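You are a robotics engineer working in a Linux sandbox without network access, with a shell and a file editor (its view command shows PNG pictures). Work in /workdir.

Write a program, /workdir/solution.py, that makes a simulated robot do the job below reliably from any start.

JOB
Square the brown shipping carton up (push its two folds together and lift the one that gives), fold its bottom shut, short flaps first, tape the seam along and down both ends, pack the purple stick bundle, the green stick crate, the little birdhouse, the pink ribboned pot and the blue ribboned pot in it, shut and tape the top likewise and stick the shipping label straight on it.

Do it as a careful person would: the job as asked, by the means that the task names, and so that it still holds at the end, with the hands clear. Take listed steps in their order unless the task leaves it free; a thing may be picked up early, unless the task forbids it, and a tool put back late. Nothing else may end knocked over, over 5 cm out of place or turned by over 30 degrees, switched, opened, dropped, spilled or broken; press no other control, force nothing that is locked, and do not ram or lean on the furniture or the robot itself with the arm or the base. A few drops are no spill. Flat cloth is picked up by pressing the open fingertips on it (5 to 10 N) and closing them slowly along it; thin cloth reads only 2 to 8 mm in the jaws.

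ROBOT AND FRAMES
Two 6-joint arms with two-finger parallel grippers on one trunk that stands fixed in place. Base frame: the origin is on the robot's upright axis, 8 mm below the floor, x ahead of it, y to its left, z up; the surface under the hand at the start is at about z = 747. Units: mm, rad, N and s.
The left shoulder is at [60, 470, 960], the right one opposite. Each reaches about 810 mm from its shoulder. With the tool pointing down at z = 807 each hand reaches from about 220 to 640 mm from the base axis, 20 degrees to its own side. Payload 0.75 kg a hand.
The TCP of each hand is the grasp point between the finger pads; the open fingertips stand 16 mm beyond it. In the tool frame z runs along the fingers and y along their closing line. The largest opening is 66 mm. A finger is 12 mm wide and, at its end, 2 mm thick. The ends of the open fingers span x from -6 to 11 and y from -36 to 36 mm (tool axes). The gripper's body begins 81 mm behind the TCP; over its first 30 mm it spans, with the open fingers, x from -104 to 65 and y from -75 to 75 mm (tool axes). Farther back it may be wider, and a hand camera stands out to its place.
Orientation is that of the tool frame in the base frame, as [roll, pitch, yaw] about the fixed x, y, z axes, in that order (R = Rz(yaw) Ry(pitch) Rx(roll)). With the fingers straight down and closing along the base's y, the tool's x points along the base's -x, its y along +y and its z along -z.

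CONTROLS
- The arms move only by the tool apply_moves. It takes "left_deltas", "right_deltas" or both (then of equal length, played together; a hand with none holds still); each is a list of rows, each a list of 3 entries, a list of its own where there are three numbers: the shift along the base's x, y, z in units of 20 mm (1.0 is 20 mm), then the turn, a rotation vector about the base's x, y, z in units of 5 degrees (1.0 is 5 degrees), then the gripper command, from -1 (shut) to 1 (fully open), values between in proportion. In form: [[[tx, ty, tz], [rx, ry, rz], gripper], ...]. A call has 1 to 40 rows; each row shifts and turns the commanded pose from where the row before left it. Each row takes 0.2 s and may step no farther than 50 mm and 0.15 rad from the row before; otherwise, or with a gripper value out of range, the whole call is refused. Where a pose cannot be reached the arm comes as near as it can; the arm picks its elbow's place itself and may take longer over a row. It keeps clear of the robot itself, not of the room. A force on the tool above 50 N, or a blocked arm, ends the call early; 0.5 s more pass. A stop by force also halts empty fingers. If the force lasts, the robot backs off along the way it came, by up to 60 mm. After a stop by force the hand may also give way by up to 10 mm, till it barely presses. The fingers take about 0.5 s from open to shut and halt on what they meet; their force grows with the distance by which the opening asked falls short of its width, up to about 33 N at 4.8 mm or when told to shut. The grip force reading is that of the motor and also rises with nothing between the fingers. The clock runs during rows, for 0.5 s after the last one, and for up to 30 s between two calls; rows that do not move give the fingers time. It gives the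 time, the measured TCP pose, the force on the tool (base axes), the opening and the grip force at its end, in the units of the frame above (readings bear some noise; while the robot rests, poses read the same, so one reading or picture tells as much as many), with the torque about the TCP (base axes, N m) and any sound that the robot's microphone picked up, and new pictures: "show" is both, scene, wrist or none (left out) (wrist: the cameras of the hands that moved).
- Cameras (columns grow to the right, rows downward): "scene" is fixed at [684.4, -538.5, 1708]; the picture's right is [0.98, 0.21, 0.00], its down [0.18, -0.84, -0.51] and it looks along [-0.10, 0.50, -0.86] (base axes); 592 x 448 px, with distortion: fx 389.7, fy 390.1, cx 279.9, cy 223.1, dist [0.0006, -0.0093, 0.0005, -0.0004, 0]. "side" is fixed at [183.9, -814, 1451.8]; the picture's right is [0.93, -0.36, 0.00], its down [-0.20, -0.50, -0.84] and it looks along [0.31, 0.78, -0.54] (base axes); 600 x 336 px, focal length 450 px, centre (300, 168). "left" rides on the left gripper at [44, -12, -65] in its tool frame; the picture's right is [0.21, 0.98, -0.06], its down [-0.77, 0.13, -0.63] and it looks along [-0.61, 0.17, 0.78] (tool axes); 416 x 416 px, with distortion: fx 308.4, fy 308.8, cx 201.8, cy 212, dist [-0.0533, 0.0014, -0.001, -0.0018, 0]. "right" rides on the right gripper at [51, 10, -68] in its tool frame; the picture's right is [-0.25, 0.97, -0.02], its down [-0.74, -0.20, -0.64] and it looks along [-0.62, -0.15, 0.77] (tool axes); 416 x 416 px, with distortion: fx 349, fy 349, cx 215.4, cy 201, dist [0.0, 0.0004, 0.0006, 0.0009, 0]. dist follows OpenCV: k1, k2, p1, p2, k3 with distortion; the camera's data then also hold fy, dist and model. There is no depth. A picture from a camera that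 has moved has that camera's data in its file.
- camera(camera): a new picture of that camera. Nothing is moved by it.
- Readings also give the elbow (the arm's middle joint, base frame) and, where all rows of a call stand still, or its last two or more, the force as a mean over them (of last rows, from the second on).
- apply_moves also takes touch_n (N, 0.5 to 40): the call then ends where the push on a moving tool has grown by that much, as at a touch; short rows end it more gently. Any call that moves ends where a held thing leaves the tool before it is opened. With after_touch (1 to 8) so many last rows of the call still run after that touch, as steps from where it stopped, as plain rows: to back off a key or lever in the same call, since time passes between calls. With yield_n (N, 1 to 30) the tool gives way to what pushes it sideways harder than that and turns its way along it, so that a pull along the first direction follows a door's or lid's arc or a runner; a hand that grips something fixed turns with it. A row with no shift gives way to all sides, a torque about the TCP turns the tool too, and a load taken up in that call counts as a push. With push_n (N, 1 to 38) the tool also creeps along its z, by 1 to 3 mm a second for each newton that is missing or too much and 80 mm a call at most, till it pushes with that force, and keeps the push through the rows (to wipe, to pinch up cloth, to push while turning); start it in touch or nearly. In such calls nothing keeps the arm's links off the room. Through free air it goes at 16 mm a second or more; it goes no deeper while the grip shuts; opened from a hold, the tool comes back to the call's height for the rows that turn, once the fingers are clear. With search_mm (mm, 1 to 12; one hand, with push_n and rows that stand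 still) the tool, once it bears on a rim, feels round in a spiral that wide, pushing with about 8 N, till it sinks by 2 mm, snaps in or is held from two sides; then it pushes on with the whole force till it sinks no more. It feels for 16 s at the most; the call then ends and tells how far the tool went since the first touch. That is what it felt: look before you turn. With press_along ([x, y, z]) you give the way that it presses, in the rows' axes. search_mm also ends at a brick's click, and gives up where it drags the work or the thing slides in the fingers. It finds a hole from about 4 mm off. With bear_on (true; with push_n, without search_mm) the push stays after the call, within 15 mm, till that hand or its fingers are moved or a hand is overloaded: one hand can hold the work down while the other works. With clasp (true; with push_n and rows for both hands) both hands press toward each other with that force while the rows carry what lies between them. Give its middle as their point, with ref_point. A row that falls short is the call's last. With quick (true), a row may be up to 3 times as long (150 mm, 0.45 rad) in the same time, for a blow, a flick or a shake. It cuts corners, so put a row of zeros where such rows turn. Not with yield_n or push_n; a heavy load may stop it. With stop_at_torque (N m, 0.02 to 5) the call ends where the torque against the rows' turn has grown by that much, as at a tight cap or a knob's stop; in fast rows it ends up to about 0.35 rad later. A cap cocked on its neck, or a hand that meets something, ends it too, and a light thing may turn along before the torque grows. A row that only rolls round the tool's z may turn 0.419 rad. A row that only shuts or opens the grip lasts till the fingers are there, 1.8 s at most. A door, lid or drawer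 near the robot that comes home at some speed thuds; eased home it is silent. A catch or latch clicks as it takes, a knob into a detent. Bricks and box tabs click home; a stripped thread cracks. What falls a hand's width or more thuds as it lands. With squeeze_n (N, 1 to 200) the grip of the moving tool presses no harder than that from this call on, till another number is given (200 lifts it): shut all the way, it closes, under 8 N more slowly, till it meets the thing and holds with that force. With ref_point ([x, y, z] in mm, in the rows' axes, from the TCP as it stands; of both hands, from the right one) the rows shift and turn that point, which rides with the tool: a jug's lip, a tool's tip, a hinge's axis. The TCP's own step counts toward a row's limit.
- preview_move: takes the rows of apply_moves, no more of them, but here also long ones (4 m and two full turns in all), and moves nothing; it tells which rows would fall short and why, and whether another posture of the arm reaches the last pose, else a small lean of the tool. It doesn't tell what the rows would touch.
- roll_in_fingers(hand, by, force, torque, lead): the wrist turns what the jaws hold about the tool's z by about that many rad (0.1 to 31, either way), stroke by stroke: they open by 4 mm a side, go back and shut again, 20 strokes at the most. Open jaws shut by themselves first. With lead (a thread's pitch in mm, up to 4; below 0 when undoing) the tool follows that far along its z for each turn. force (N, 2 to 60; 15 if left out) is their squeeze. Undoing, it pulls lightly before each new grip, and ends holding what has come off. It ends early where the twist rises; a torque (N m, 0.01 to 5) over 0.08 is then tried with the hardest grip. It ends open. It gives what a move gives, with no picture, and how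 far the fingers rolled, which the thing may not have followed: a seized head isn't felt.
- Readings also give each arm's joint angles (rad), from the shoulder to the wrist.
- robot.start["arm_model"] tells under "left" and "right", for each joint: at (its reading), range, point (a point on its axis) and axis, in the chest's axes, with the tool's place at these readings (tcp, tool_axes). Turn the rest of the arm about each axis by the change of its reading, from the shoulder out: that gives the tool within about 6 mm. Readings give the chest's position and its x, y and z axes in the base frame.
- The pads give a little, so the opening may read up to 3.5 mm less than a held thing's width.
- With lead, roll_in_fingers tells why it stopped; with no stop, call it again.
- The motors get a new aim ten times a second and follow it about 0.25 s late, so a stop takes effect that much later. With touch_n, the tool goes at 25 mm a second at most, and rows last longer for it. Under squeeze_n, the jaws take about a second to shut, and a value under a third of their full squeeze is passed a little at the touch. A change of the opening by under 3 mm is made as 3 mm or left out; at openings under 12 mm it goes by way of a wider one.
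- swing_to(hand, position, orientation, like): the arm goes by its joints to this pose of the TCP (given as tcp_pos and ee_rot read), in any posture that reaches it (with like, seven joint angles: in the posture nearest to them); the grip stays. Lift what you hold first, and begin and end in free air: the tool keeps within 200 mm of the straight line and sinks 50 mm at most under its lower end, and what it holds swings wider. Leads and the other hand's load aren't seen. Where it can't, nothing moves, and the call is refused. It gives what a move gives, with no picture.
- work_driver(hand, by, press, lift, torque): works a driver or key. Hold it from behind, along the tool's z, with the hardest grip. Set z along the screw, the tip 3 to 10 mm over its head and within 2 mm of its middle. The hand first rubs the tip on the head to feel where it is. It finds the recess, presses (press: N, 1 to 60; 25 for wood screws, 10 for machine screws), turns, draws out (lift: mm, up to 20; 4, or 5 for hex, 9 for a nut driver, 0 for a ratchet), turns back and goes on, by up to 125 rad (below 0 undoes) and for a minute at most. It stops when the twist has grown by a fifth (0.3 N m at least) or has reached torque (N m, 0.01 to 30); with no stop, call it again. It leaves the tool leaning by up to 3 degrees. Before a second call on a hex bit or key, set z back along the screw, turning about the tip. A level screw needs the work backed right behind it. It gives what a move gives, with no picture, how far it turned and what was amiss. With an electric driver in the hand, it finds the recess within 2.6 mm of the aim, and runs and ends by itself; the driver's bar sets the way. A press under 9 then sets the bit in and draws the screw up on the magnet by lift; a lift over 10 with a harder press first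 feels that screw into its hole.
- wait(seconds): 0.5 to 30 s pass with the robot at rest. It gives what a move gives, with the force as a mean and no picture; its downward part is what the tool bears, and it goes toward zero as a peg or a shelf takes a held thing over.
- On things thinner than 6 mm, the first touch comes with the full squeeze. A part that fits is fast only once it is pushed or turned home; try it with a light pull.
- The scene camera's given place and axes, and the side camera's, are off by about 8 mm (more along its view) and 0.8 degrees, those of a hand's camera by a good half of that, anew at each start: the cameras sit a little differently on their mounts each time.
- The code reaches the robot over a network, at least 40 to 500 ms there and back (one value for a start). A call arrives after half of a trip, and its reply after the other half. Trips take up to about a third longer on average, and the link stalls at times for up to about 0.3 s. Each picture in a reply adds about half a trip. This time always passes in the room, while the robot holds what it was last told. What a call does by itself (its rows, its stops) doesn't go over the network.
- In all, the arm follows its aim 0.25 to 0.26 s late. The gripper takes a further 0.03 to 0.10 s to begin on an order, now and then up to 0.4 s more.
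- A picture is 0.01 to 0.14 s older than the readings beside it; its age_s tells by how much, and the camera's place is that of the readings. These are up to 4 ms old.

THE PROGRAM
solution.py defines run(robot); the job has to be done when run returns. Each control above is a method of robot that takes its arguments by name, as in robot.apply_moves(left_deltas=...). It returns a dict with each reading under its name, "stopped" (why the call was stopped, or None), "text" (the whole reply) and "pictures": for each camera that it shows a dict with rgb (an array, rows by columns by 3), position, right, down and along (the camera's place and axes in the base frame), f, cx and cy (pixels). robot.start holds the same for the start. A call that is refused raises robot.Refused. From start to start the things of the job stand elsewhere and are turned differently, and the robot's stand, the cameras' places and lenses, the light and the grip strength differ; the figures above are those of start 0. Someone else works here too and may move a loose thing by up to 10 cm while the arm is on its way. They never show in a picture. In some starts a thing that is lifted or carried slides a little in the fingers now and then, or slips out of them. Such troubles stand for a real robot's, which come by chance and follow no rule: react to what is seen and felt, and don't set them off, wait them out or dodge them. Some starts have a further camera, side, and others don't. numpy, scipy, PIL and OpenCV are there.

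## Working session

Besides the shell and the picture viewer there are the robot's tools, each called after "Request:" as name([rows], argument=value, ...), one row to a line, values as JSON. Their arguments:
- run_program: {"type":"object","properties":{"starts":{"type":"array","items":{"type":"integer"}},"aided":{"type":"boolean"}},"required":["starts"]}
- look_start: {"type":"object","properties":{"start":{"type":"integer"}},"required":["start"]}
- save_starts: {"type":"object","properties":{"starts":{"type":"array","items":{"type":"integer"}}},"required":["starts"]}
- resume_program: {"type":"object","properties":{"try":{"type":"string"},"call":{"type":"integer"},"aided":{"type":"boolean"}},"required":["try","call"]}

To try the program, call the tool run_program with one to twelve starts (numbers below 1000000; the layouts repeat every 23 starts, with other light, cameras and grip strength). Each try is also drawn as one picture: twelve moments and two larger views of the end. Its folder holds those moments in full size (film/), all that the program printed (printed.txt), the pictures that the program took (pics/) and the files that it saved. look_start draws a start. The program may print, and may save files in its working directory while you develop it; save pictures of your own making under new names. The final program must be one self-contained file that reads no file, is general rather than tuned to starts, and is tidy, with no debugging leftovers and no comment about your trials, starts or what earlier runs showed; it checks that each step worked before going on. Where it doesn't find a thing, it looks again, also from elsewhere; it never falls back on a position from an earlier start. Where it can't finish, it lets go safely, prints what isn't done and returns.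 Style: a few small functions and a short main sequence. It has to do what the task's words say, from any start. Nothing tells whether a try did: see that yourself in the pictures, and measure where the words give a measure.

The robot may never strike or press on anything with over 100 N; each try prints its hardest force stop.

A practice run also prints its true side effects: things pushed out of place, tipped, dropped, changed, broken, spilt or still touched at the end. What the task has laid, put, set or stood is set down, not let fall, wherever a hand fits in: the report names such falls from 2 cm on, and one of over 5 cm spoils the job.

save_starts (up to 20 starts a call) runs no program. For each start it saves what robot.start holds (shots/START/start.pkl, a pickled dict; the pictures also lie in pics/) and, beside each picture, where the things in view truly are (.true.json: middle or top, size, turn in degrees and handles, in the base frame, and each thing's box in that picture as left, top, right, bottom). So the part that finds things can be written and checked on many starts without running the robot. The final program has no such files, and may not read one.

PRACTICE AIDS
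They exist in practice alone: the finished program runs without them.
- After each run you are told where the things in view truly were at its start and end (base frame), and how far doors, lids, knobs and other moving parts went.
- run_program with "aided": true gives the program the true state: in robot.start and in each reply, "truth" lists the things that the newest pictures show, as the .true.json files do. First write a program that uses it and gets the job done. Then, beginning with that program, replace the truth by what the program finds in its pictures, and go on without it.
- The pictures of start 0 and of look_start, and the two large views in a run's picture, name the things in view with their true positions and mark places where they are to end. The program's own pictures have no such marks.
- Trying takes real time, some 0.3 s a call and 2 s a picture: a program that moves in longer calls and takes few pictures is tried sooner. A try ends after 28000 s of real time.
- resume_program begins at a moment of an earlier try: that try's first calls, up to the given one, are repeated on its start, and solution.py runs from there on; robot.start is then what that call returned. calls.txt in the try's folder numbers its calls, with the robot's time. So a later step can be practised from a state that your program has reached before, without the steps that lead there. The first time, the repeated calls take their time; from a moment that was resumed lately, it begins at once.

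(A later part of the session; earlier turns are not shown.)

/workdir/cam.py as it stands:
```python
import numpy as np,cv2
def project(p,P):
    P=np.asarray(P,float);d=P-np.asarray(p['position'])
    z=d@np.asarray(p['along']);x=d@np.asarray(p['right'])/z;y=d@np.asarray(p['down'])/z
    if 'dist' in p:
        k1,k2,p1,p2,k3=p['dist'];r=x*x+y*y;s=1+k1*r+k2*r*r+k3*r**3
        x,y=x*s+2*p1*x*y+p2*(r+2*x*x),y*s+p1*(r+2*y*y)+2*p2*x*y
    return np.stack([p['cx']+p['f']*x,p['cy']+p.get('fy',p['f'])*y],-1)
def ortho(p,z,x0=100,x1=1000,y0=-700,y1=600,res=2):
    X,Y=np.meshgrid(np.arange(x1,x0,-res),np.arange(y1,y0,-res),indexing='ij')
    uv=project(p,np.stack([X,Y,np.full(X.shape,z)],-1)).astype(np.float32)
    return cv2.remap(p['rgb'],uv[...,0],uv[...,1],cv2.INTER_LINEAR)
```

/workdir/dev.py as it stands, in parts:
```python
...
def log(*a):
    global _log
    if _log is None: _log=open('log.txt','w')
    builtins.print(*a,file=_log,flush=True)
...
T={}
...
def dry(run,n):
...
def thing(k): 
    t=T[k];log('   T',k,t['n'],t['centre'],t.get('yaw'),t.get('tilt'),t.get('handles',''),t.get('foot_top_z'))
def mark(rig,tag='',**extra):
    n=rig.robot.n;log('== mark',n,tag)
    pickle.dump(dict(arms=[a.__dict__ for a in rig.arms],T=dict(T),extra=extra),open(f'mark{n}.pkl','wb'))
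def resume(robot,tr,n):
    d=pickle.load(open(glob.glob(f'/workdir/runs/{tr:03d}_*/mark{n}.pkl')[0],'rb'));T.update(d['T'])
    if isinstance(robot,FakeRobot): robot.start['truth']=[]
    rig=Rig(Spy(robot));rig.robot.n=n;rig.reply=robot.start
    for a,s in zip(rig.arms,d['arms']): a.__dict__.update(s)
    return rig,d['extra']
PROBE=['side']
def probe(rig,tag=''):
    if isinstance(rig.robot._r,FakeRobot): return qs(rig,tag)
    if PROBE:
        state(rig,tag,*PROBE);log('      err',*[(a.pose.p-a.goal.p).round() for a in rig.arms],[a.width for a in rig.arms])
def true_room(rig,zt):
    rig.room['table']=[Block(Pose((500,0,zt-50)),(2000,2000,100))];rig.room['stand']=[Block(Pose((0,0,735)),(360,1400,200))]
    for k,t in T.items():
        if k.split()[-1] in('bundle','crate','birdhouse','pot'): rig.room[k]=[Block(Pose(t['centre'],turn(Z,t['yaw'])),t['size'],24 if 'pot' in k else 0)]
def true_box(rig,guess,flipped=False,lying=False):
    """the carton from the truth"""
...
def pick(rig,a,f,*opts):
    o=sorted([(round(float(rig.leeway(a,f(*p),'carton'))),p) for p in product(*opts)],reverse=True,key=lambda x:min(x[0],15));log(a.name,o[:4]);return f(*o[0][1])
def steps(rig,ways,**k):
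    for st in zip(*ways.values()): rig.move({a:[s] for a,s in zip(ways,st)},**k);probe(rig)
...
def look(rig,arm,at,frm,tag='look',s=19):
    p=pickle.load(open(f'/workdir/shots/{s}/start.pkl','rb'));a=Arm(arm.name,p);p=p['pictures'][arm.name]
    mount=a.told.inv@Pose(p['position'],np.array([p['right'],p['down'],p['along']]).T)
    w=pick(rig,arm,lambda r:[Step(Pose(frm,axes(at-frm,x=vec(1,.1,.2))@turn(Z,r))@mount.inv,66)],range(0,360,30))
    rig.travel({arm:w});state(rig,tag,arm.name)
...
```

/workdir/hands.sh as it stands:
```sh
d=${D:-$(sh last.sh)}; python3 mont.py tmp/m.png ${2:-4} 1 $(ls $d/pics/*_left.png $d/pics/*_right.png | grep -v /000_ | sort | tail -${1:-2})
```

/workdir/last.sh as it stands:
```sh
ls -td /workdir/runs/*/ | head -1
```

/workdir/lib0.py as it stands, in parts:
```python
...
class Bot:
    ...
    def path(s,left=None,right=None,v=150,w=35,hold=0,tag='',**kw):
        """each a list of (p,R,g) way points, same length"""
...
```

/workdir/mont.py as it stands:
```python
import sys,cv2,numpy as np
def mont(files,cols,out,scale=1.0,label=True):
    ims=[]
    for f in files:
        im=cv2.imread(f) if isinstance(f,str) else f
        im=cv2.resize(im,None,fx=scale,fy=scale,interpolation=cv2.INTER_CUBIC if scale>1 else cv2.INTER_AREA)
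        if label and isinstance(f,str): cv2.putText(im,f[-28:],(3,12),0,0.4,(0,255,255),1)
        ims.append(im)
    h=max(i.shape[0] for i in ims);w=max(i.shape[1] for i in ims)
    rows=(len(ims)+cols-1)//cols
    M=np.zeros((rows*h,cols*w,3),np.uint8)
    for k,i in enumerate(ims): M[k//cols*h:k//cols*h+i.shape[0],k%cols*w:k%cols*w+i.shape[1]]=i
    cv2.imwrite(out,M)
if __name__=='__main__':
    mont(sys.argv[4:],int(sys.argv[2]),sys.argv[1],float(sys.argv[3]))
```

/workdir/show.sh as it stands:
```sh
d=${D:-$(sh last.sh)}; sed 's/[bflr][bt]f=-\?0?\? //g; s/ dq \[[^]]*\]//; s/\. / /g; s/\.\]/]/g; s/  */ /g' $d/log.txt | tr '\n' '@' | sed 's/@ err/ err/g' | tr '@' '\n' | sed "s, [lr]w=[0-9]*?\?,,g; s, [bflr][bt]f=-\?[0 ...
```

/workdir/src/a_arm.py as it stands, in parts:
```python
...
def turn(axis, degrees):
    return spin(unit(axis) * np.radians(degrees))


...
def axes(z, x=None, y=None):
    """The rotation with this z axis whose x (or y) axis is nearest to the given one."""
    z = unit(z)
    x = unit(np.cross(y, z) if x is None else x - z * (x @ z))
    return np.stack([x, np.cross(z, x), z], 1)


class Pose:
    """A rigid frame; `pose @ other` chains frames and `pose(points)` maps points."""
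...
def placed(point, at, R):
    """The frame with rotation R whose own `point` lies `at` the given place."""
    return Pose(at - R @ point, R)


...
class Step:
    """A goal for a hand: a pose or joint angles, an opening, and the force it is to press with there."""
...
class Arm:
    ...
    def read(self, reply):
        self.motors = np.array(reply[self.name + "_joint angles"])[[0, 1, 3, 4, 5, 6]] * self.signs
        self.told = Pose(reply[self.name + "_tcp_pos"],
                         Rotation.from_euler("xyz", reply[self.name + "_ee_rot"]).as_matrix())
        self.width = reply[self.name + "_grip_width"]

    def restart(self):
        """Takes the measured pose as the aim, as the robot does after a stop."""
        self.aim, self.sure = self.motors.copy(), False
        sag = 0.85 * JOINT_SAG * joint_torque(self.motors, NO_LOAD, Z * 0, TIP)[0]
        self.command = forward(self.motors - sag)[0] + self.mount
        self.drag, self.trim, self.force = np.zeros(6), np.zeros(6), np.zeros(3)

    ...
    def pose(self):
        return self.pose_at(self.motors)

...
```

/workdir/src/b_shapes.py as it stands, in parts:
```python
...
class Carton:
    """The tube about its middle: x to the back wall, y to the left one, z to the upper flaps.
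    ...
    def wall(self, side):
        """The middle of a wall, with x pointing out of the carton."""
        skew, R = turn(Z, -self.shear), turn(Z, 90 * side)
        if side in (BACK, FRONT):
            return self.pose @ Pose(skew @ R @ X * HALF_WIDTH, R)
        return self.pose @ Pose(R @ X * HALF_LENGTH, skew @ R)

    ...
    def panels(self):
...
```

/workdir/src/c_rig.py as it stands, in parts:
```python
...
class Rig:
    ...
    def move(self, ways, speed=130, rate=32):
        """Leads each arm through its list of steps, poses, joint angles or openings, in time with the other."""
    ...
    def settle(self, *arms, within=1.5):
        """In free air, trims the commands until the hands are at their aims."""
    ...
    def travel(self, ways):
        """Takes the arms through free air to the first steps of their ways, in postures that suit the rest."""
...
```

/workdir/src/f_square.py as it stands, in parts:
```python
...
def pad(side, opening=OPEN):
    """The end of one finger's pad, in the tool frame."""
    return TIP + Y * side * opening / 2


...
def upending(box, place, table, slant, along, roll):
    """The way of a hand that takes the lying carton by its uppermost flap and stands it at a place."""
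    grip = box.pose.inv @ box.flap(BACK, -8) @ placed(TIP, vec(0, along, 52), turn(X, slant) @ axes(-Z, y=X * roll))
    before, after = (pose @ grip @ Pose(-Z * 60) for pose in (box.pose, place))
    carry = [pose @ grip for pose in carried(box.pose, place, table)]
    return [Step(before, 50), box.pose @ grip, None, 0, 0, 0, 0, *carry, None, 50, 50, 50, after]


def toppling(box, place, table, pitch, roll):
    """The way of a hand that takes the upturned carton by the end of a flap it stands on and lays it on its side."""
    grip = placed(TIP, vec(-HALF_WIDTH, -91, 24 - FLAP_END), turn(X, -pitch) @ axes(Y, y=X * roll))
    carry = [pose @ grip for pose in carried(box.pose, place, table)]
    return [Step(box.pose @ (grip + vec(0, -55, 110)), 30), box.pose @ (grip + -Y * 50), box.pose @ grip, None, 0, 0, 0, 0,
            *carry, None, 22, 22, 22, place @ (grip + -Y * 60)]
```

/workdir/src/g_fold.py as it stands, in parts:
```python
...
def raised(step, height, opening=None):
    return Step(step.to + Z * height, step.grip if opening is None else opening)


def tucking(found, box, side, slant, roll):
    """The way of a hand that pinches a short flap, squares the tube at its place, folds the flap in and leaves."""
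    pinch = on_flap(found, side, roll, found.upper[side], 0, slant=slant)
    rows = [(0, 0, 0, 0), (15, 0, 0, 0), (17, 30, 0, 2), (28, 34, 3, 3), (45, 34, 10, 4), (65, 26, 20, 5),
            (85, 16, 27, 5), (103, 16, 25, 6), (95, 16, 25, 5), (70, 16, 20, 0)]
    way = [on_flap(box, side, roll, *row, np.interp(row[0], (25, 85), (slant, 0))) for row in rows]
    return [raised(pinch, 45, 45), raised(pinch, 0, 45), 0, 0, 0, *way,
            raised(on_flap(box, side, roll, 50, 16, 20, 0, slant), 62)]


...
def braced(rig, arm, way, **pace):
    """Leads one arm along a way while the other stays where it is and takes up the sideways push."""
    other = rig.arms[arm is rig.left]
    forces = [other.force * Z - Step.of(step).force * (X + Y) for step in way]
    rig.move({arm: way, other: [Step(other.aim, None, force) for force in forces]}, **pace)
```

View /workdir/tmp/m.png

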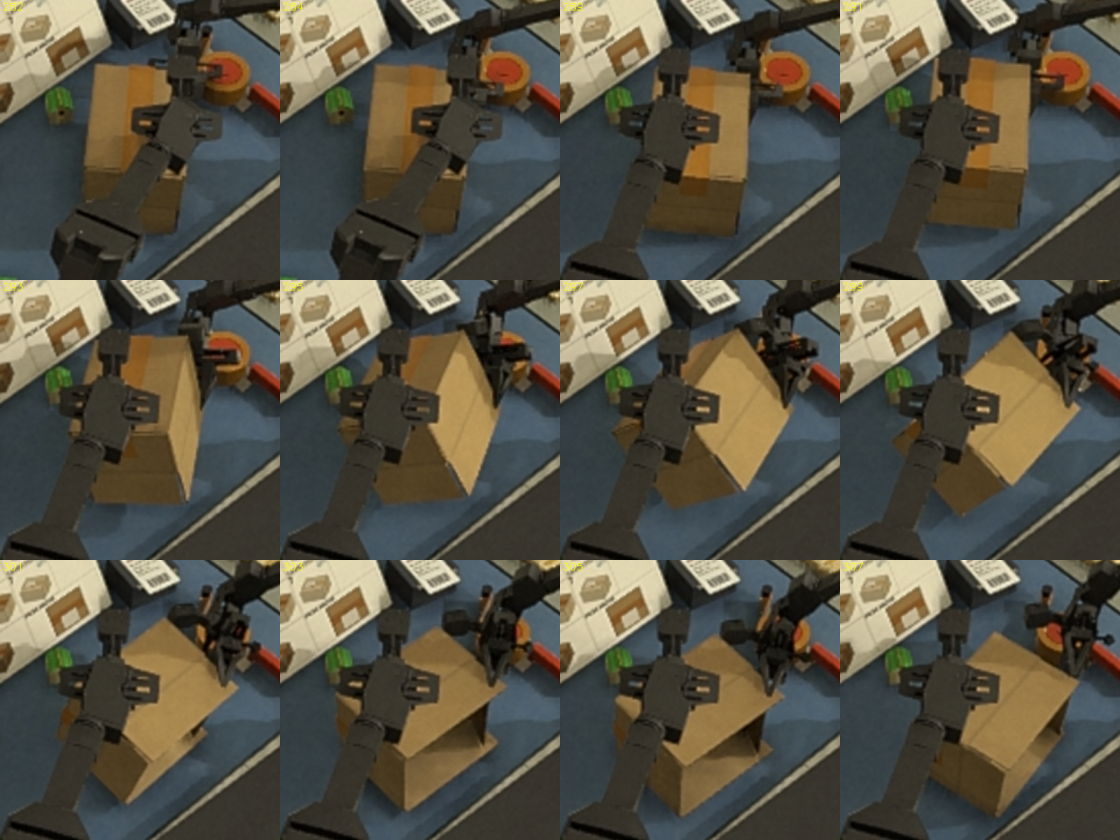

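```bash
cd /workdir && python3 - <<'E'
s=open('src/f_square.py').read()
s=s.replace("*carry, None, 22, 22, 22, place @ (grip + -Y * 60)]","*carry, Step(place @ (grip + -X * 6), 16), None, None, place @ (grip + vec(-6, -65, 15))]")
open('src/f_square.py','w').write(s)
s=open('src/g_fold.py').read()
s=s.replace('''def tucking(''','''def spreading(box, side, slant, roll):
    """The way of a hand that bends a flap outward from within."""
    def push(angle, force):
        flap = box.flap(side, angle)
        R = box.wall(side).R @ turn(X, -slant) @ axes(-Z, y=X * roll)
        return Step(placed(pad(roll, CARD), flap((-CARD / 2, 0, 66)), R), 0, flap.R[:, 0] * force)

    way = [push(*row) for row in [(28, 0), (0, 1), (-20, 2), (-40, 3), (-60, 3), (-80, 4), (-55, 1), (-25, 0)]]
    return [raised(way[0], 60), *way, raised(way[-1], 70)]


def tucking(''')
open('src/g_fold.py','w').write(s)
E
cat > solution.py <<'E'
import sys; sys.path.insert(0,'/workdir')
from dev import *
PROBE[:]=['side','scene']
@halting
def run(robot):
    rig,e=resume(robot,56,270);L,R=rig.arms;zt=735;true_room(rig,zt);box=e['box'];rig.room['carton']=box.panels();R.restart()
    lie=Pose((420,-30,zt+88.5),turn(Z,0)@turn(Y,90));up=Carton(Pose((400,-45,zt+52),turn(Z,38)));b=Carton(lie@Pose(R=turn(Y,180)))
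    w=pick(rig,R,lambda *p:toppling(box,lie,zt,*p),(35,45,28),(1,-1))
    h=pick(rig,L,lambda r,t:[Step(box.pose@placed(TIP,vec(-60,30,LID+z),turn(X,t)@axes(-Z,y=X*r)),30,-Z*f) for z,f in((50,0),(0,0),(0,22),(0,0),(120,0))],(1,-1),(0,-15,-30))
    rig.travel({L:h,R:w});rig.go(L,*h[1:3],speed=60);rig.go(R,w[1]);rig.settle(R)
    braced(rig,R,[Step(w[2],None,box.pose.R@Y*3)],speed=35);braced(rig,R,w[3:8]+[w[2]]);rig.go(L,*h[3:],h[-1].to+Y*150)
    rig.go(R,*w[8:16],speed=70,rate=25);rig.room['carton']=b.panels()
    u=pick(rig,L,lambda *p:upending(b,up.pose,zt,*p),(-15,-30,0,-45),(60,30),(1,-1))
    rig.travel({L:u});rig.go(L,*u[1:7],speed=60);probe(rig,'both');rig.go(R,*w[16:],speed=50);probe(rig,'handed');rig.go(R,R.goal+vec(0,-80,60))
    steps(rig,{L:u[7:15]},speed=70,rate=25);rig.go(L,*u[15:]);up=true_box(rig,up,True);mark(rig,box=up)
    for sides in((LEFT,RIGHT),(BACK,FRONT)):
        w={a:pick(rig,a,lambda *p:spreading(up,s,*p),(25,35) if s%2==0 else (0,15,-15,30,-30),(1,-1)) for a,s in zip(rig.arms,sides)}
        rig.travel(w);rig.move({a:x[1:7] for a,x in w.items()},speed=60);probe(rig,'out');rig.move({a:x[7:] for a,x in w.items()});up=true_box(rig,up,True)
    rig.go(R,R.goal+vec(0,-150,60));rig.go(L,L.goal+vec(0,100,60))
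    for k in('purple stick bundle','green stick crate','pink ribboned pot'):
        c=vec(*T[k]['centre']);look(rig,L,c,c+vec(-20,-110,110) if 'pot' not in k else c+vec(-90,20,130))
    c=vec(*T['little birdhouse']['centre']);look(rig,L,c,c+vec(-30,130,110));mark(rig,box=up)
if __name__=='__main__': dry(run,19)
E
python3 solution.py | grep -v '^   q\|^##'
```

```text
right [(16, (35, -1)), (20, (45, 1)), (20, (45, -1)), (8, (28, -1))]
left [(25, (1, -30)), (25, (-1, -30)), (-32, (1, 0)), (-32, (1, -15))]
left [(23, (-15, 60, 1)), (23, (-30, 60, 1)), (23, (-30, 30, 1)), (22, (-45, 60, 1))]
== mark 291 
left [(25, (0, 1)), (25, (0, -1)), (25, (15, 1)), (25, (15, -1))]
right [(25, (0, -1)), (25, (-15, -1)), (25, (-30, -1)), (-14, (0, 1))]
left [(25, (25, 1)), (25, (35, 1)), (-16, (25, -1)), (-16, (35, -1))]
right [(25, (25, 1)), (25, (25, -1)), (24, (35, 1)), (24, (35, -1))]
left [(21, (180,)), (24, (210,)), (19, (240,)), (25, (270,))]
left [(17, (180,)), (23, (210,)), (25, (240,)), (25, (270,))]
left [(24, (0,)), (24, (30,)), (23, (60,)), (20, (90,))]
left [(21, (60,)), (23, (90,)), (-1, (30,)), (-3, (120,))]
== mark 309 
```

Request:
resume_program(try="056_start19", call=270, aided=true)

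```text
start 19: the program ran to its end; ended at 321 s after 61 calls; force stops 0; side effects: none; picture: runs/061_start19/film.png
truly, at the start (base frame, mm): brown shipping carton middle [426.0, 81.0, 737.0], turned -95.0 degrees; purple stick bundle middle [285.0, 307.0, 747.0], turned -72.0 degrees; brown shipping carton inside top [381.0, 85.0, 824.0], turned -95.0 degrees; green stick crate middle [371.0, 316.0, 751.0], turned -141.0 degrees; little birdhouse middle [620.0, -34.0, 766.0], turned -118.0 degrees; pink ribboned pot middle [599.0, 199.0, 766.0], turned 133.0 degrees; blue ribboned pot middle [535.0, 296.0, 766.0], turned -168.0 degrees; shipping label middle [673.0, -326.0, 811.0], turned -99.0 degrees; brown shipping carton back wall middle [411.0, -88.0, 747.0], turned to 178.0 degrees (shut 90.0, open 0.0); brown shipping carton back bottom flap middle [318.0, -80.0, 747.0], turned to 0.0 degrees (shut 90.0, open 0.0); brown shipping carton back top flap middle [505.0, -96.0, 747.0], turned to 0.0 degrees (shut 90.0, open 0.0); red tape gun middle [426.0, -342.0, 764.0], turned 0.0 degrees; brown shipping carton front bottom flap middle [332.0, 89.0, 737.0], turned to 0.0 degrees (shut 90.0, open 0.0); brown shipping carton front top flap middle [519.0, 74.0, 737.0], turned to 0.0 degrees (shut 90.0, open 0.0); brown shipping carton left wall middle [428.0, 116.0, 744.0], turned to 2.0 degrees (shut 90.0, open 0.0); brown shipping carton left bottom flap middle [339.0, 124.0, 744.0], turned to 0.0 degrees (shut 90.0, open 0.0)
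truly, at the end (base frame, mm): brown shipping carton middle [464.0, 13.0, 788.0], turned -53.0 degrees; purple stick bundle middle [285.0, 307.0, 747.0], turned -72.0 degrees; brown shipping carton inside top [394.0, -39.0, 743.0], turned -53.0 degrees; green stick crate middle [371.0, 316.0, 751.0], turned -141.0 degrees; little birdhouse middle [620.0, -34.0, 766.0], turned -118.0 degrees; pink ribboned pot middle [599.0, 199.0, 766.0], turned 133.0 degrees; blue ribboned pot middle [535.0, 296.0, 766.0], turned -168.0 degrees; shipping label middle [673.0, -326.0, 811.0], turned -99.0 degrees; brown shipping carton front top flap middle [465.0, 13.0, 882.0], turned to -1.3 degrees (shut 90.0, open 0.0); brown shipping carton right top flap middle [484.0, -159.0, 868.0], turned to -39.0 degrees (shut 90.0, open 0.0); brown shipping carton back top flap middle [326.0, -92.0, 882.0], turned to 1.1 degrees (shut 90.0, open 0.0); brown shipping carton left top flap middle [306.0, 79.0, 869.0], turned to -37.6 degrees (shut 90.0, open 0.0); brown shipping carton right wall middle [467.0, -138.0, 788.0], turned to 89.1 degrees (shut 90.0, open 0.0); brown shipping carton left wall middle [322.0, 58.0, 788.0], turned to 89.1 degrees (shut 90.0, open 0.0); brown shipping carton back wall middle [326.0, -93.0, 788.0], turned to 90.9 degrees (shut 90.0, open 0.0); brown shipping carton front bottom flap middle [429.0, -13.0, 737.0], turned to 90.1 degrees (shut 90.0, open 0.0)
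truly, parts that move: brown shipping carton back wall turns from 90 (shut) to 0 (open) degrees: 178 at the start, 90.8 to 178 on the way, 90.9 at the end; brown shipping carton back bottom flap turns from 90 (shut) to 0 (open) degrees: 0 at the start, 0 to 90.3 on the way, 90.1 at the end; brown shipping carton back top flap turns from 90 (shut) to 0 (open) degrees: 0 at the start, -0.2 to 1.2 on the way, 1.1 at the end; brown shipping carton front bottom flap turns from 90 (shut) to 0 (open) degrees: 0 at the start, 0 to 90.3 on the way, 90.1 at the end; brown shipping carton front top flap turns from 90 (shut) to 0 (open) degrees: 0 at the start, -5 to 0.5 on the way, -1.3 at the end; brown shipping carton left wall turns from 90 (shut) to 0 (open) degrees: 2 at the start, 2 to 89.2 on the way, 89.1 at the end; brown shipping carton left bottom flap turns from 90 (shut) to 0 (open) degrees: 0 at the start, 0 to 90 on the way, 89.9 at the end; brown shipping carton left top flap turns from 90 (shut) to 0 (open) degrees: -0.7 at the start, -77.3 to -0.7 on the way, -37.6 at the end
```

```bash
cd /workdir && cp solution.py tmp/flip1.py; sh show.sh | sed 's/ [bflr]bf=90?\?//g' | grep -v '^left\|^right'; sh hands.sh 4 4
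```

```text
## 286 both [421, -28, 914] -90.0 178 rtf=25 bw=91 err [ 1 -1 -3] [0 0 2] [4.0, 2.6]
## 289 handed [423, -27, 911] -90.0 180 ftf=-5 rtf=12 bw=91 err [ 3 -0 -3] [-1 -1 0] [2.6, 15.5]
## 293 [422, -26, 928] -90.0 171 rtf=12 bw=91 err [ 3 0 -0] [-1 -1 1] [2.6, 15.5]
## 296 [434, -23, 954] -85.0 156 rtf=12 bw=91 err [-0 -1 -0] [-1 -1 1] [2.6, 15.5]
## 299 [447, -16, 970] -79.0 141 rtf=12 bw=91 err [-1 0 -1] [-1 -1 1] [2.6, 15.5]
## 302 [458, -9, 968] -72.0 127 rtf=12 bw=91? err [-0 -1 -2] [-1 -1 1] [2.6, 15.5]
## 305 [464, -1, 956] -65.0 113 rtf=12 bw=91 err [ 0 0 -3] [-1 -1 1] [2.6, 15.5]
## 308 [466, 5, 929] -58.0 99 rtf=12 bw=91? err [ 1 1 -3] [-1 -1 1] [2.6, 15.5]
## 311 [461, 10, 891] -52.0 85 ftf=-3 rtf=12 bw=91 err [ 1 1 -2] [-1 -1 1] [2.6, 15.5]
## 314 [463, 8, 787] -52.0 85 ftf=-3 rtf=12 bw=91 err [ 3 -0 4] [-1 -1 1] [2.6, 15.5]
 box moved [-2 3.6 -1.8] res 1.0 yaw 36 [398 -41.4 787 ] shear -1 [-1.3 -0.7 1.1 11.5]
== mark 317 
## 326 out [464, 14, 788] -53.0 90 ltf=-77 rtf=-79 bw=91? err [ 1 -1 3] [-2 2 -0] [0.0, 0.0]
 box moved [-3.1 1.4 0.4] res 1.0 yaw 37 [394.9 -40 787 ] shear -1 [ -1.3 -37.6 1.1 -39 ]
!! STOP call 331 stopped in row 10 (right hand): the arm was blocked (hand on the other arm); the commanded pose is now the mea
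HALT Trouble('stopped in row 10 (right hand): the arm was blocked (hand on the other arm); the commanded pose is now the measured one') [16, 18, 111, 59, 46, 35]ls: cannot access '/workdir/runs/061_start19//pics/*_left.png': No such file or directory
ls: cannot access '/workdir/runs/061_start19//pics/*_right.png': No such file or directory
Traceback (most recent call last):
  File "/workdir/mont.py", line 15, in <module>
    mont(sys.argv[4:],int(sys.argv[2]),sys.argv[1],float(sys.argv[3]))
    ~~~~^^^^^^^^^^^^^^^^^^^^^^^^^^^^^^^^^^^^^^^^^^^^^^^^^^^^^^^^^^^^^^
  File "/workdir/mont.py", line 9, in mont
    h=max(i.shape[0] for i in ims);w=max(i.shape[1] for i in ims)
ValueError: max() iterable argument is empty
```

View /workdir/tmp/m.png

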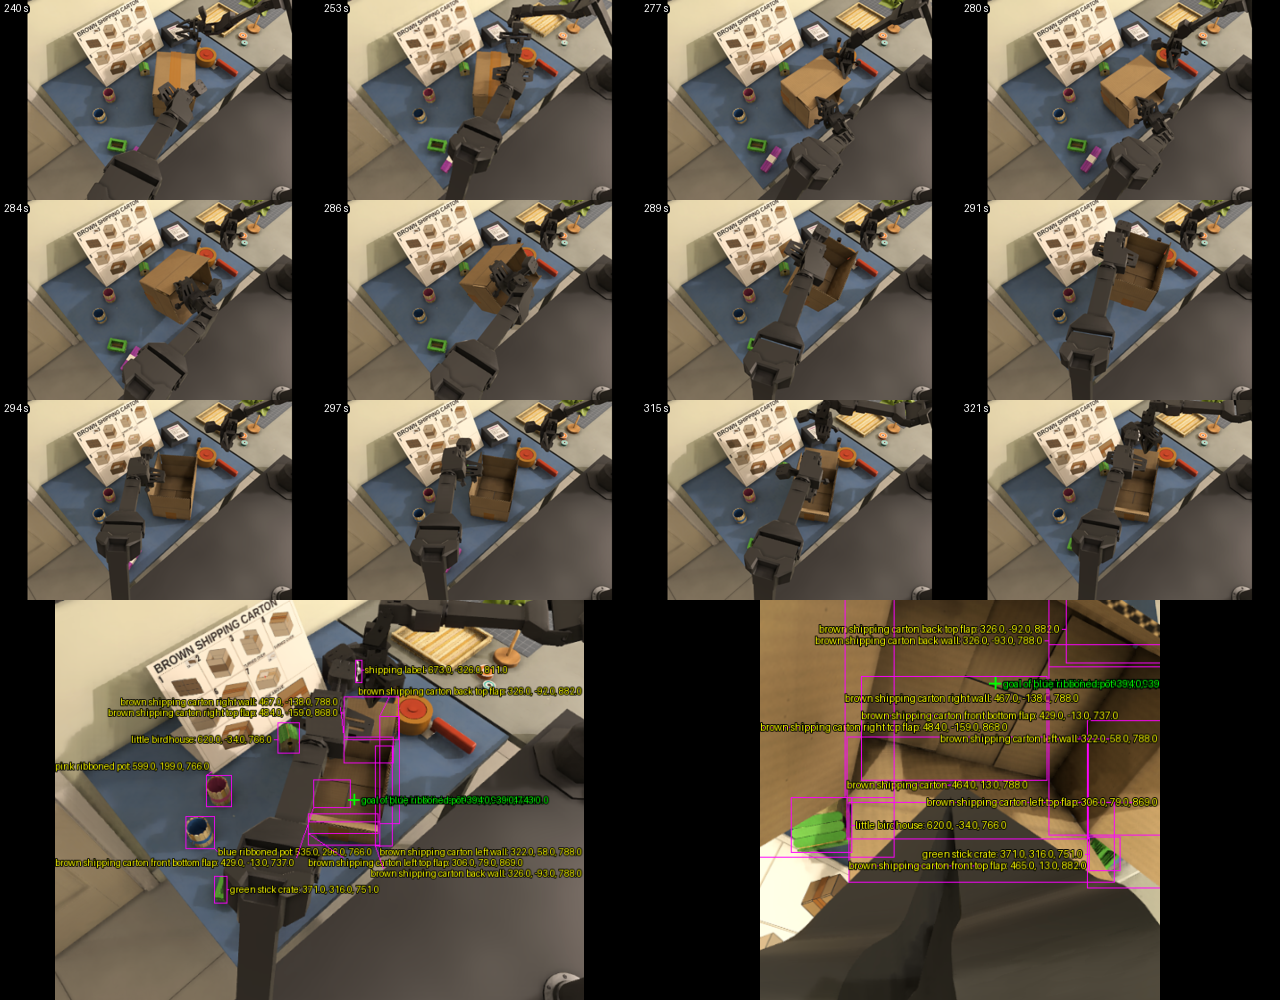

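```bash
cd /workdir && cat > solution.py <<'E'
import sys; sys.path.insert(0,'/workdir')
from dev import *
PROBE[:]=['side','scene']
@halting
def run(robot):
    rig,e=resume(robot,61,317);L,R=rig.arms;zt=735;true_room(rig,zt);up=e['box'];rig.room['carton']=up.panels()
    rig.go(L,L.goal+vec(0,100,60))
    for k in('purple stick bundle','green stick crate','pink ribboned pot'):
        c=vec(*T[k]['centre']);look(rig,L,c,c+vec(20,-110,110) if 'pot' not in k else c+vec(-110,20,110));thing(k);log(T[k])
    c=vec(*T['little birdhouse']['centre']);look(rig,L,c,c+vec(-30,130,110));log(T['little birdhouse']);look(rig,L,c,c+vec(-90,90,170))
    c=vec(*T['shipping label']['centre']);look(rig,R,c,c+vec(-130,0,120));look(rig,R,c,c+vec(-140,-110,40));log(T['shipping label'],T['label feeder'])
if __name__=='__main__': dry(run,19)
E
python3 solution.py | grep -c .
```

```text
22
```

Request:
resume_program(try="061_start19", call=317, aided=true)

```text
start 19: the program ran to its end; ended at 342 s after 14 calls; force stops 1, the hardest at 50 N; side effects: pc carton front top is still touched; picture: runs/062_start19/film.png
truly, at the start (base frame, mm): brown shipping carton middle [426.0, 81.0, 737.0], turned -95.0 degrees; purple stick bundle middle [285.0, 307.0, 747.0], turned -72.0 degrees; brown shipping carton inside top [381.0, 85.0, 824.0], turned -95.0 degrees; green stick crate middle [371.0, 316.0, 751.0], turned -141.0 degrees; little birdhouse middle [620.0, -34.0, 766.0], turned -118.0 degrees; pink ribboned pot middle [599.0, 199.0, 766.0], turned 133.0 degrees; blue ribboned pot middle [535.0, 296.0, 766.0], turned -168.0 degrees; shipping label middle [673.0, -326.0, 811.0], turned -99.0 degrees; brown shipping carton back wall middle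 [411.0, -88.0, 747.0], turned to 178.0 degrees (shut 90.0, open 0.0); brown shipping carton back bottom flap middle [318.0, -80.0, 747.0], turned to 0.0 degrees (shut 90.0, open 0.0); brown shipping carton back top flap middle [505.0, -96.0, 747.0], turned to 0.0 degrees (shut 90.0, open 0.0); red tape gun middle [426.0, -342.0, 764.0], turned 0.0 degrees; brown shipping carton front bottom flap middle [332.0, 89.0, 737.0], turned to 0.0 degrees (shut 90.0, open 0.0); brown shipping carton front top flap middle [519.0, 74.0, 737.0], turned to 0.0 degrees (shut 90.0, open 0.0); brown shipping carton left wall middle [428.0, 116.0, 744.0], turned to 2.0 degrees (shut 90.0, open 0.0); brown shipping carton left bottom flap middle [339.0, 124.0, 744.0], turned to 0.0 degrees (shut 90.0, open 0.0)
truly, at the end (base frame, mm): brown shipping carton middle [477.0, -8.0, 788.0], turned -55.0 degrees; purple stick bundle middle [285.0, 307.0, 747.0], turned -72.0 degrees; brown shipping carton inside top [406.0, -58.0, 743.0], turned -55.0 degrees; green stick crate middle [371.0, 316.0, 751.0], turned -141.0 degrees; little birdhouse middle [620.0, -34.0, 766.0], turned -118.0 degrees; pink ribboned pot middle [599.0, 199.0, 766.0], turned 133.0 degrees; blue ribboned pot middle [535.0, 296.0, 766.0], turned -168.0 degrees; shipping label middle [673.0, -326.0, 811.0], turned -99.0 degrees; brown shipping carton front top flap middle [478.0, -8.0, 882.0], turned to -1.4 degrees (shut 90.0, open 0.0); carton leaflet middle [781.0, -28.0, 868.0], turned -86.0 degrees; brown shipping carton back top flap middle [337.0, -109.0, 882.0], turned to 1.1 degrees (shut 90.0, open 0.0); brown shipping carton right top flap middle [471.0, -152.0, 877.0], turned to 11.5 degrees (shut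 90.0, open 0.0); red tape gun middle [425.0, -351.0, 764.0], turned 2.0 degrees; brown shipping carton back wall middle [336.0, -109.0, 788.0], turned to 90.9 degrees (shut 90.0, open 0.0); brown shipping carton front bottom flap middle [442.0, -33.0, 737.0], turned to 90.1 degrees (shut 90.0, open 0.0); brown shipping carton right wall middle [476.0, -159.0, 788.0], turned to 89.1 degrees (shut 90.0, open 0.0)
truly, parts that move: brown shipping carton back wall turns from 90 (shut) to 0 (open) degrees: 178 at the start, 90.8 to 178 on the way, 90.9 at the end; brown shipping carton back bottom flap turns from 90 (shut) to 0 (open) degrees: 0 at the start, 0 to 90.3 on the way, 90.1 at the end; brown shipping carton back top flap turns from 90 (shut) to 0 (open) degrees: 0 at the start, -0.2 to 1.2 on the way, 1.1 at the end; brown shipping carton front bottom flap turns from 90 (shut) to 0 (open) degrees: 0 at the start, 0 to 90.3 on the way, 90.1 at the end; brown shipping carton front top flap turns from 90 (shut) to 0 (open) degrees: 0 at the start, -1.4 to 0 on the way, -1.4 at the end; brown shipping carton left wall turns from 90 (shut) to 0 (open) degrees: 2 at the start, 2 to 89.2 on the way, 89.1 at the end; brown shipping carton left bottom flap turns from 90 (shut) to 0 (open) degrees: 0 at the start, 0 to 90 on the way, 89.9 at the end; brown shipping carton left top flap turns from 90 (shut) to 0 (open) degrees: -0.7 at the start, -0.7 to -0.1 on the way, -0.1 at the end
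```

```bash
cd /workdir && sh show.sh | grep -v '^left\|^right\|^##\| T ' | cut -c1-200; sh hands.sh 7 4
```

```text
{'name': 'purple stick bundle', 'centre': [285.0, 307.0, 747.0], 'size': [112.0, 30.0, 24.0], 'yaw': -72.0, 'tilt': 0, 'foot_top_z': [735.0, 759.0], 'n': 322}
{'name': 'green stick crate', 'centre': [371.0, 316.0, 751.0], 'size': [74.0, 48.0, 32.0], 'yaw': -141.0, 'tilt': 0, 'foot_top_z': [735.0, 767.0], 'n': 328}
{'name': 'pink ribboned pot', 'centre': [599.0, 199.0, 766.0], 'size': [51.0, 49.0, 61.0], 'yaw': 133.0, 'tilt': 0, 'foot_top_z': [735.0, 796.0], 'n': 330}
!! STOP call 331 stopped in row 24 (left hand): the force on the tool passed its limit at 50 N (the readings are from after the
HALT Halt() [16, 10, 128, 111, 59, 46, 28, 31]ls: cannot access '/workdir/runs/062_start19//pics/*_right.png': No such file or directory
```

View /workdir/tmp/m.png

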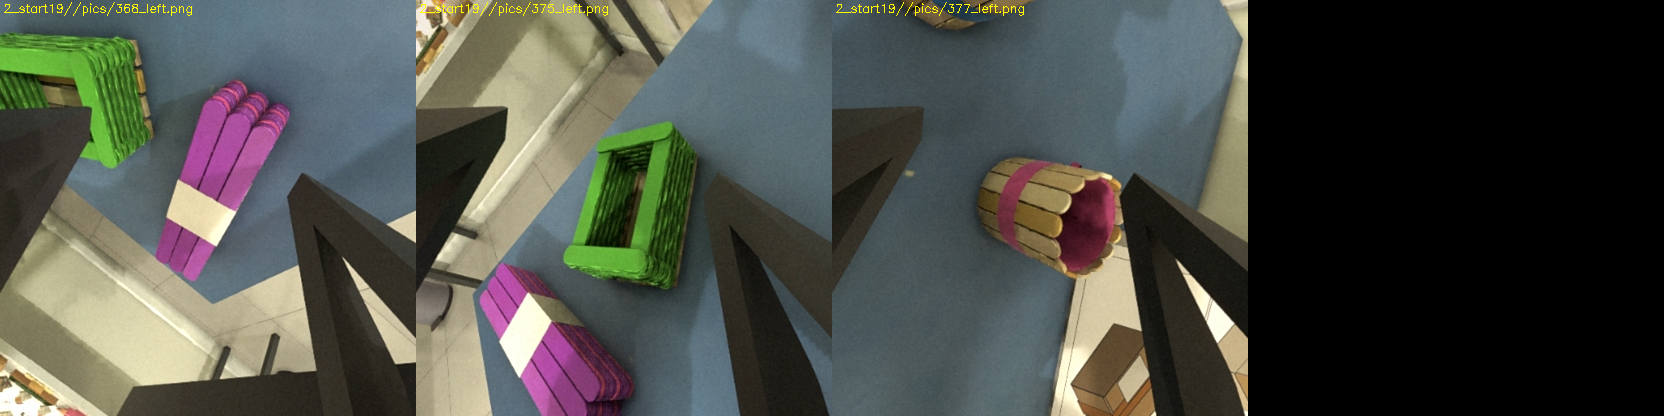

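```bash
cd /workdir && python3 - <<'E'
import pickle,cv2,numpy as np
from cam import project
out=[]
for s in range(24):
    p=pickle.load(open(f'shots/{s}/start.pkl','rb'))['pictures'];k=list(p);p=p['scene'];P=np.array([500,0,740.])
    u,v=project(p,P);sc=165/(480*p['f']/np.linalg.norm(P-p['position']))
    im=cv2.warpAffine(p['rgb'][...,::-1],np.array([[sc,0,165-sc*u],[0,sc,135-sc*v]]),(330,270),flags=cv2.INTER_AREA);cv2.putText(im,f"{s}{' s' if 'side' in k else ''} {np.linalg.norm(P-p['position'])/p['f']:.1f}",(3,14),0,.5,(0,255,255));out.append(im)
cv2.imwrite('tmp/m.png',np.vstack([np.hstack(out[i:i+6]) for i in range(0,24,6)]))
E
cat an4.py an5.py | head -150
```

```text
from an3 import *
from scipy.optimize import least_squares
from scipy import ndimage as ndi
def ztop(b): return np.interp(b,[-50,120],[13.4,7.4])
def segs(W=136.,Ws=132.7,H=50.5,Hs=47.,e=0.8,f=3.):
    S=[]  # p0,p1,outward normal or None
    for s in(1,-1):
        S+=[((s*W,-285),(s*W,-56),(s,0),'L'),((s*Ws,-44),(s*Ws,115),(s,0),'S')]
        S+=[((s*56,120-f),(s*128,120-f),(0,1),'fl'),((s*56,-290+f),(s*130,-290+f),(0,-1),'fr')]
        S+=[((s*56,-50),(s*128,-50),None,'slit'),((s*H,-280),(s*H,-60),None,'H'),((s*Hs,-40),(s*Hs,110),None,'Hs')]
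    S+=[((-44,120+e),(44,120+e),(0,1),'el'),((-44,-290-e),(44,-290-e),(0,-1),'er')]
    P=[];N=[];K=[];Nm=[]
    for a,b,n,nm in S:
        a=np.array(a,float);b=np.array(b,float);m=int(np.linalg.norm(b-a)/6);d=unit(b-a)
        for t in np.linspace(0,1,m):
            p=a+(b-a)*t;P.append((*p,ztop(p[1])));N.append((*(n or (d[1],-d[0])),0));K.append(n is not None);Nm.append(nm)
    return np.array(P),np.array(N,float),np.array(K),np.array(Nm)
def moved(pic,x):
    R=Rot.from_rotvec(x[:3]).as_matrix();p=dict(pic)
    for k in('right','down','along'): p[k]=R@pic[k]
    p['position']=pic['position']+x[3:6];return p
def samp(im,uv): return ndi.map_coordinates(im,[uv[...,1]-.5,uv[...,0]-.5],order=1,cval=np.nan)
def fit(pic,O,R,model):
    rgb=pic['rgb'].astype(np.float32);L=np.log(cv2.GaussianBlur(rgb,(0,0),1)+8);ch=np.stack([L[...,0]-L[...,1],L[...,1]-L[...,2]],-1)
    g=np.array([(a,b,10) for a in np.linspace(-90,90,9) for b in np.linspace(-240,70,12)])@R.T+O;uv=project(pic,g)
    c=np.stack([samp(ch[...,i],uv) for i in(0,1)],-1);c=np.median(c[np.nan_to_num(c.sum(1))>.35],0)
    M=(np.linalg.norm(ch-c,axis=-1)<.16).astype(np.float32);blue=(ch.sum(-1)<-.12).astype(np.float32)
    P,N,K,Nm=model;Pw=P@R.T+O;Nw=N@R.T
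    G=np.array([(a,b,10) for a in np.linspace(-165,165,34) for b in np.linspace(-325,155,49)]);ins=(abs(G[:,0])<135)&(abs(G[:,1]+85)<205);G=G@R.T+O
    x=np.zeros(6)
    for sg in(12,4):
        Mb=cv2.GaussianBlur(M,(0,0),sg);Bb=cv2.GaussianBlur(blue,(0,0),sg)
        def f(x):
            uv=project(moved(pic,x),G);return np.r_[np.nan_to_num(np.where(ins,samp(Bb,uv),samp(Mb,uv))),x[3:]/10]
        x=least_squares(f,x,x_scale=[.01]*3+[3]*3,diff_step=None,max_nfev=30).x
    Rr=cv2.GaussianBlur(rgb[...,0],(0,0),.7)
    for rad in(10,5,3,3):
        p=moved(pic,x);uv=project(p,Pw);tv=project(p,Pw+np.cross(Z,Nw))-uv;tv/=np.linalg.norm(tv,axis=1)[:,None];n=np.stack([tv[:,1],-tv[:,0]],1);n*=np.sign(((project(p,Pw+Nw)-uv)*n).sum(1))[:,None]
        t=np.arange(-rad,rad+.01,.2);at=lambda im,o:np.mean([samp(im,uv[:,None]+n[:,None]*(t+o)[None,:,None]+tv[:,None]*k) for k in(-2,0,2)],0)
        e=(at(Rr,-.7)-at(Rr,.7))*(at(M,-4)>.5)*(at(blue,5)>.5);l=((at(Rr,-2.5)+at(Rr,2.5))/2-at(Rr,0))*(at(M,-7)>.5)*(at(M,7)>.5)
        sc=np.nan_to_num(np.where(K[:,None],e,l));i=sc.argmax(1);ok=(sc.max(1)>3)&(i>0)&(i<len(t)-1)
        ok&=~(K&(((p['position']-Pw)*Nw).sum(1)>40))
        q=uv+n*t[i][:,None]
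        f=lambda x:np.r_[((project(moved(pic,x),Pw)-q)*n).sum(1)[ok],x[3:]/100]
        r=least_squares(f,x,loss='cauchy',f_scale=rad/6,x_scale=[.01]*3+[3]*3);x=r.x
    return dict(x=x,idx=np.where(ok)[0],q=q[ok],n=n[ok],res=r.fun[:-3],sd=np.sqrt(np.diag(np.linalg.inv(r.jac.T@r.jac)))*.5)
if __name__=='__main__':
  model=segs();ims=[];OUT={}
  for s in(19,5,3):
    d=pickle.load(open(f'runs/005_start{s}/id.pkl','rb'));O,R,e=carton_frame(d['T']);OUT[s]=dict(O=O,R=R,F=[])
    a,b=np.meshgrid(np.arange(160,-160,-.5),np.arange(145,-315,-.5),indexing='ij');G=np.stack([a,b,ztop(b)],-1)@R.T+O
    for x in d['P']:
        f=fit(x['pic'],O,R,model);f.update(h=x['h'],r=x['r'],cmd=x['cmd'],pic={k:v for k,v in x['pic'].items() if k!='rgb'});OUT[s]['F'].append(f)
        if s==19 and len(OUT[s]['F'])%3==0: print(x['h'],np.degrees(f['x'][:3]),f['x'][3:],len(f['res']),np.median(abs(f['res'])).round(2),f['sd'][3:])
        if np.median(abs(f['res']))<.4 and s==19:
            uv=project(moved(x['pic'],f['x']),G).astype(np.float32)-.5;ims.append(cv2.remap(x['pic']['rgb'],uv[...,0],uv[...,1],cv2.INTER_LINEAR))
  pickle.dump(OUT,open('tmp/fits.pkl','wb'))
  S=np.zeros(ims[0].shape);W=np.zeros(ims[0].shape[:2])
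  for i in ims: w=i.max(-1)>65;S+=i*w[...,None];W+=w
  cv2.imwrite('tmp/a.png',(S/np.maximum(W,1)[...,None])[...,::-1]);print(len(ims))
from an4 import *
def grav(h,q):
    # joint torques of gravity, rough masses
    R=Rz(q[0]);s=SH[h];e=s+R@Ry(q[1]+OFF)@Z*L1;R2=R@Ry(q[1]+q[2]);w=e+R2@Z*L2;R3=R2@Rz(q[3]);R5=R3@Ry(q[4])@Rz(q[5])
    m=[(.8,s+(e-s)*.7),(.32,e+(w-e)*.35),(.42,e+(w-e)*.84),(.12,w+R5@Z*45),(.55,w+R5@A(-12,0,100))]
    t=lambda o,ax,k:sum(np.cross(p-o,-Z*mm*9.81e-3)@ax for mm,p in m[k:])
    return A(0,t(s,R@Y,0),t(e,R@Y,1),t(w,R2@Z,3),t(w,R3@Y,3),t(w,R5@Z,4))
if __name__=='__main__':
  P=segs()[0];OUT=pickle.load(open('tmp/fits.pkl','rb'))
  for s,o in OUT.items():
    Pw=P@o['R'].T+o['O']
    for h in HANDS:
        F=[f for f in o['F'] if f['h']==h and np.median(abs(f['res']))<.4 and len(f['res'])>120]
        for f in F:
            r=f['r'];f['qq']=q6(h,r[h+'_joint angles']);f['p']=A(*r[h+'_tcp_pos']);f['R']=Rot.from_euler('xyz',r[h+'_ee_rot']).as_matrix();c=f['pic']
            f['Rc']=f['R'].T@np.stack([c['right'],c['down'],c['along']],1);f['tc']=f['R'].T@(c['position']-f['p']);f['g']=grav(h,f['qq']);f['J']=jac(h,f['qq'])
        def cam(f,x):
            dq=np.radians(x[:6]+x[12:18]*f['g']+x[18:24]*np.tanh(f['g']/.03));d=f['J']@dq
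            R=Rot.from_rotvec(d[3:]).as_matrix()@f['R'];p=f['p']+d[:3]*1e3;C=R@Rot.from_rotvec(np.radians(x[6:9])).as_matrix()@f['Rc'];t=p+R@(f['tc']+x[9:12])
            B=Rot.from_rotvec(np.radians(x[24:27])).as_matrix();t=SH[h]+B@(t-SH[h])+x[27:30];C=B@C
            return dict(f['pic'],position=t,right=C[:,0],down=C[:,1],along=C[:,2],f=f['pic']['f']*(1+x[30]/100),fy=f['pic']['fy']*(1+x[30]/100))
        print(s,h,len(F),'own',np.median(abs(np.concatenate([f['res'] for f in F]))).round(2),'mount sd',np.std([f['tc'] for f in F],0))
        for nm,idx in dict(mount=np.r_[6:12],off=np.r_[0:5,6:12],flex=np.r_[0:5,6:12,13:17],back=np.r_[0:5,6:12,13:17,21:24],base=np.r_[0:5,6:12,13:17,21:24,24:26,27:31]).items():
            def res(y):
                x=np.zeros(31);x[idx]=y
                return np.concatenate([((project(cam(f,x),Pw[f['idx']])-f['q'])*f['n']).sum(1) for f in F]+[y*.1])
            r=least_squares(res,np.zeros(len(idx)),loss='soft_l1');print('  ',nm,np.median(abs(r.fun)).round(2),r.x.round(1) if nm in('flex','base') else '')
```

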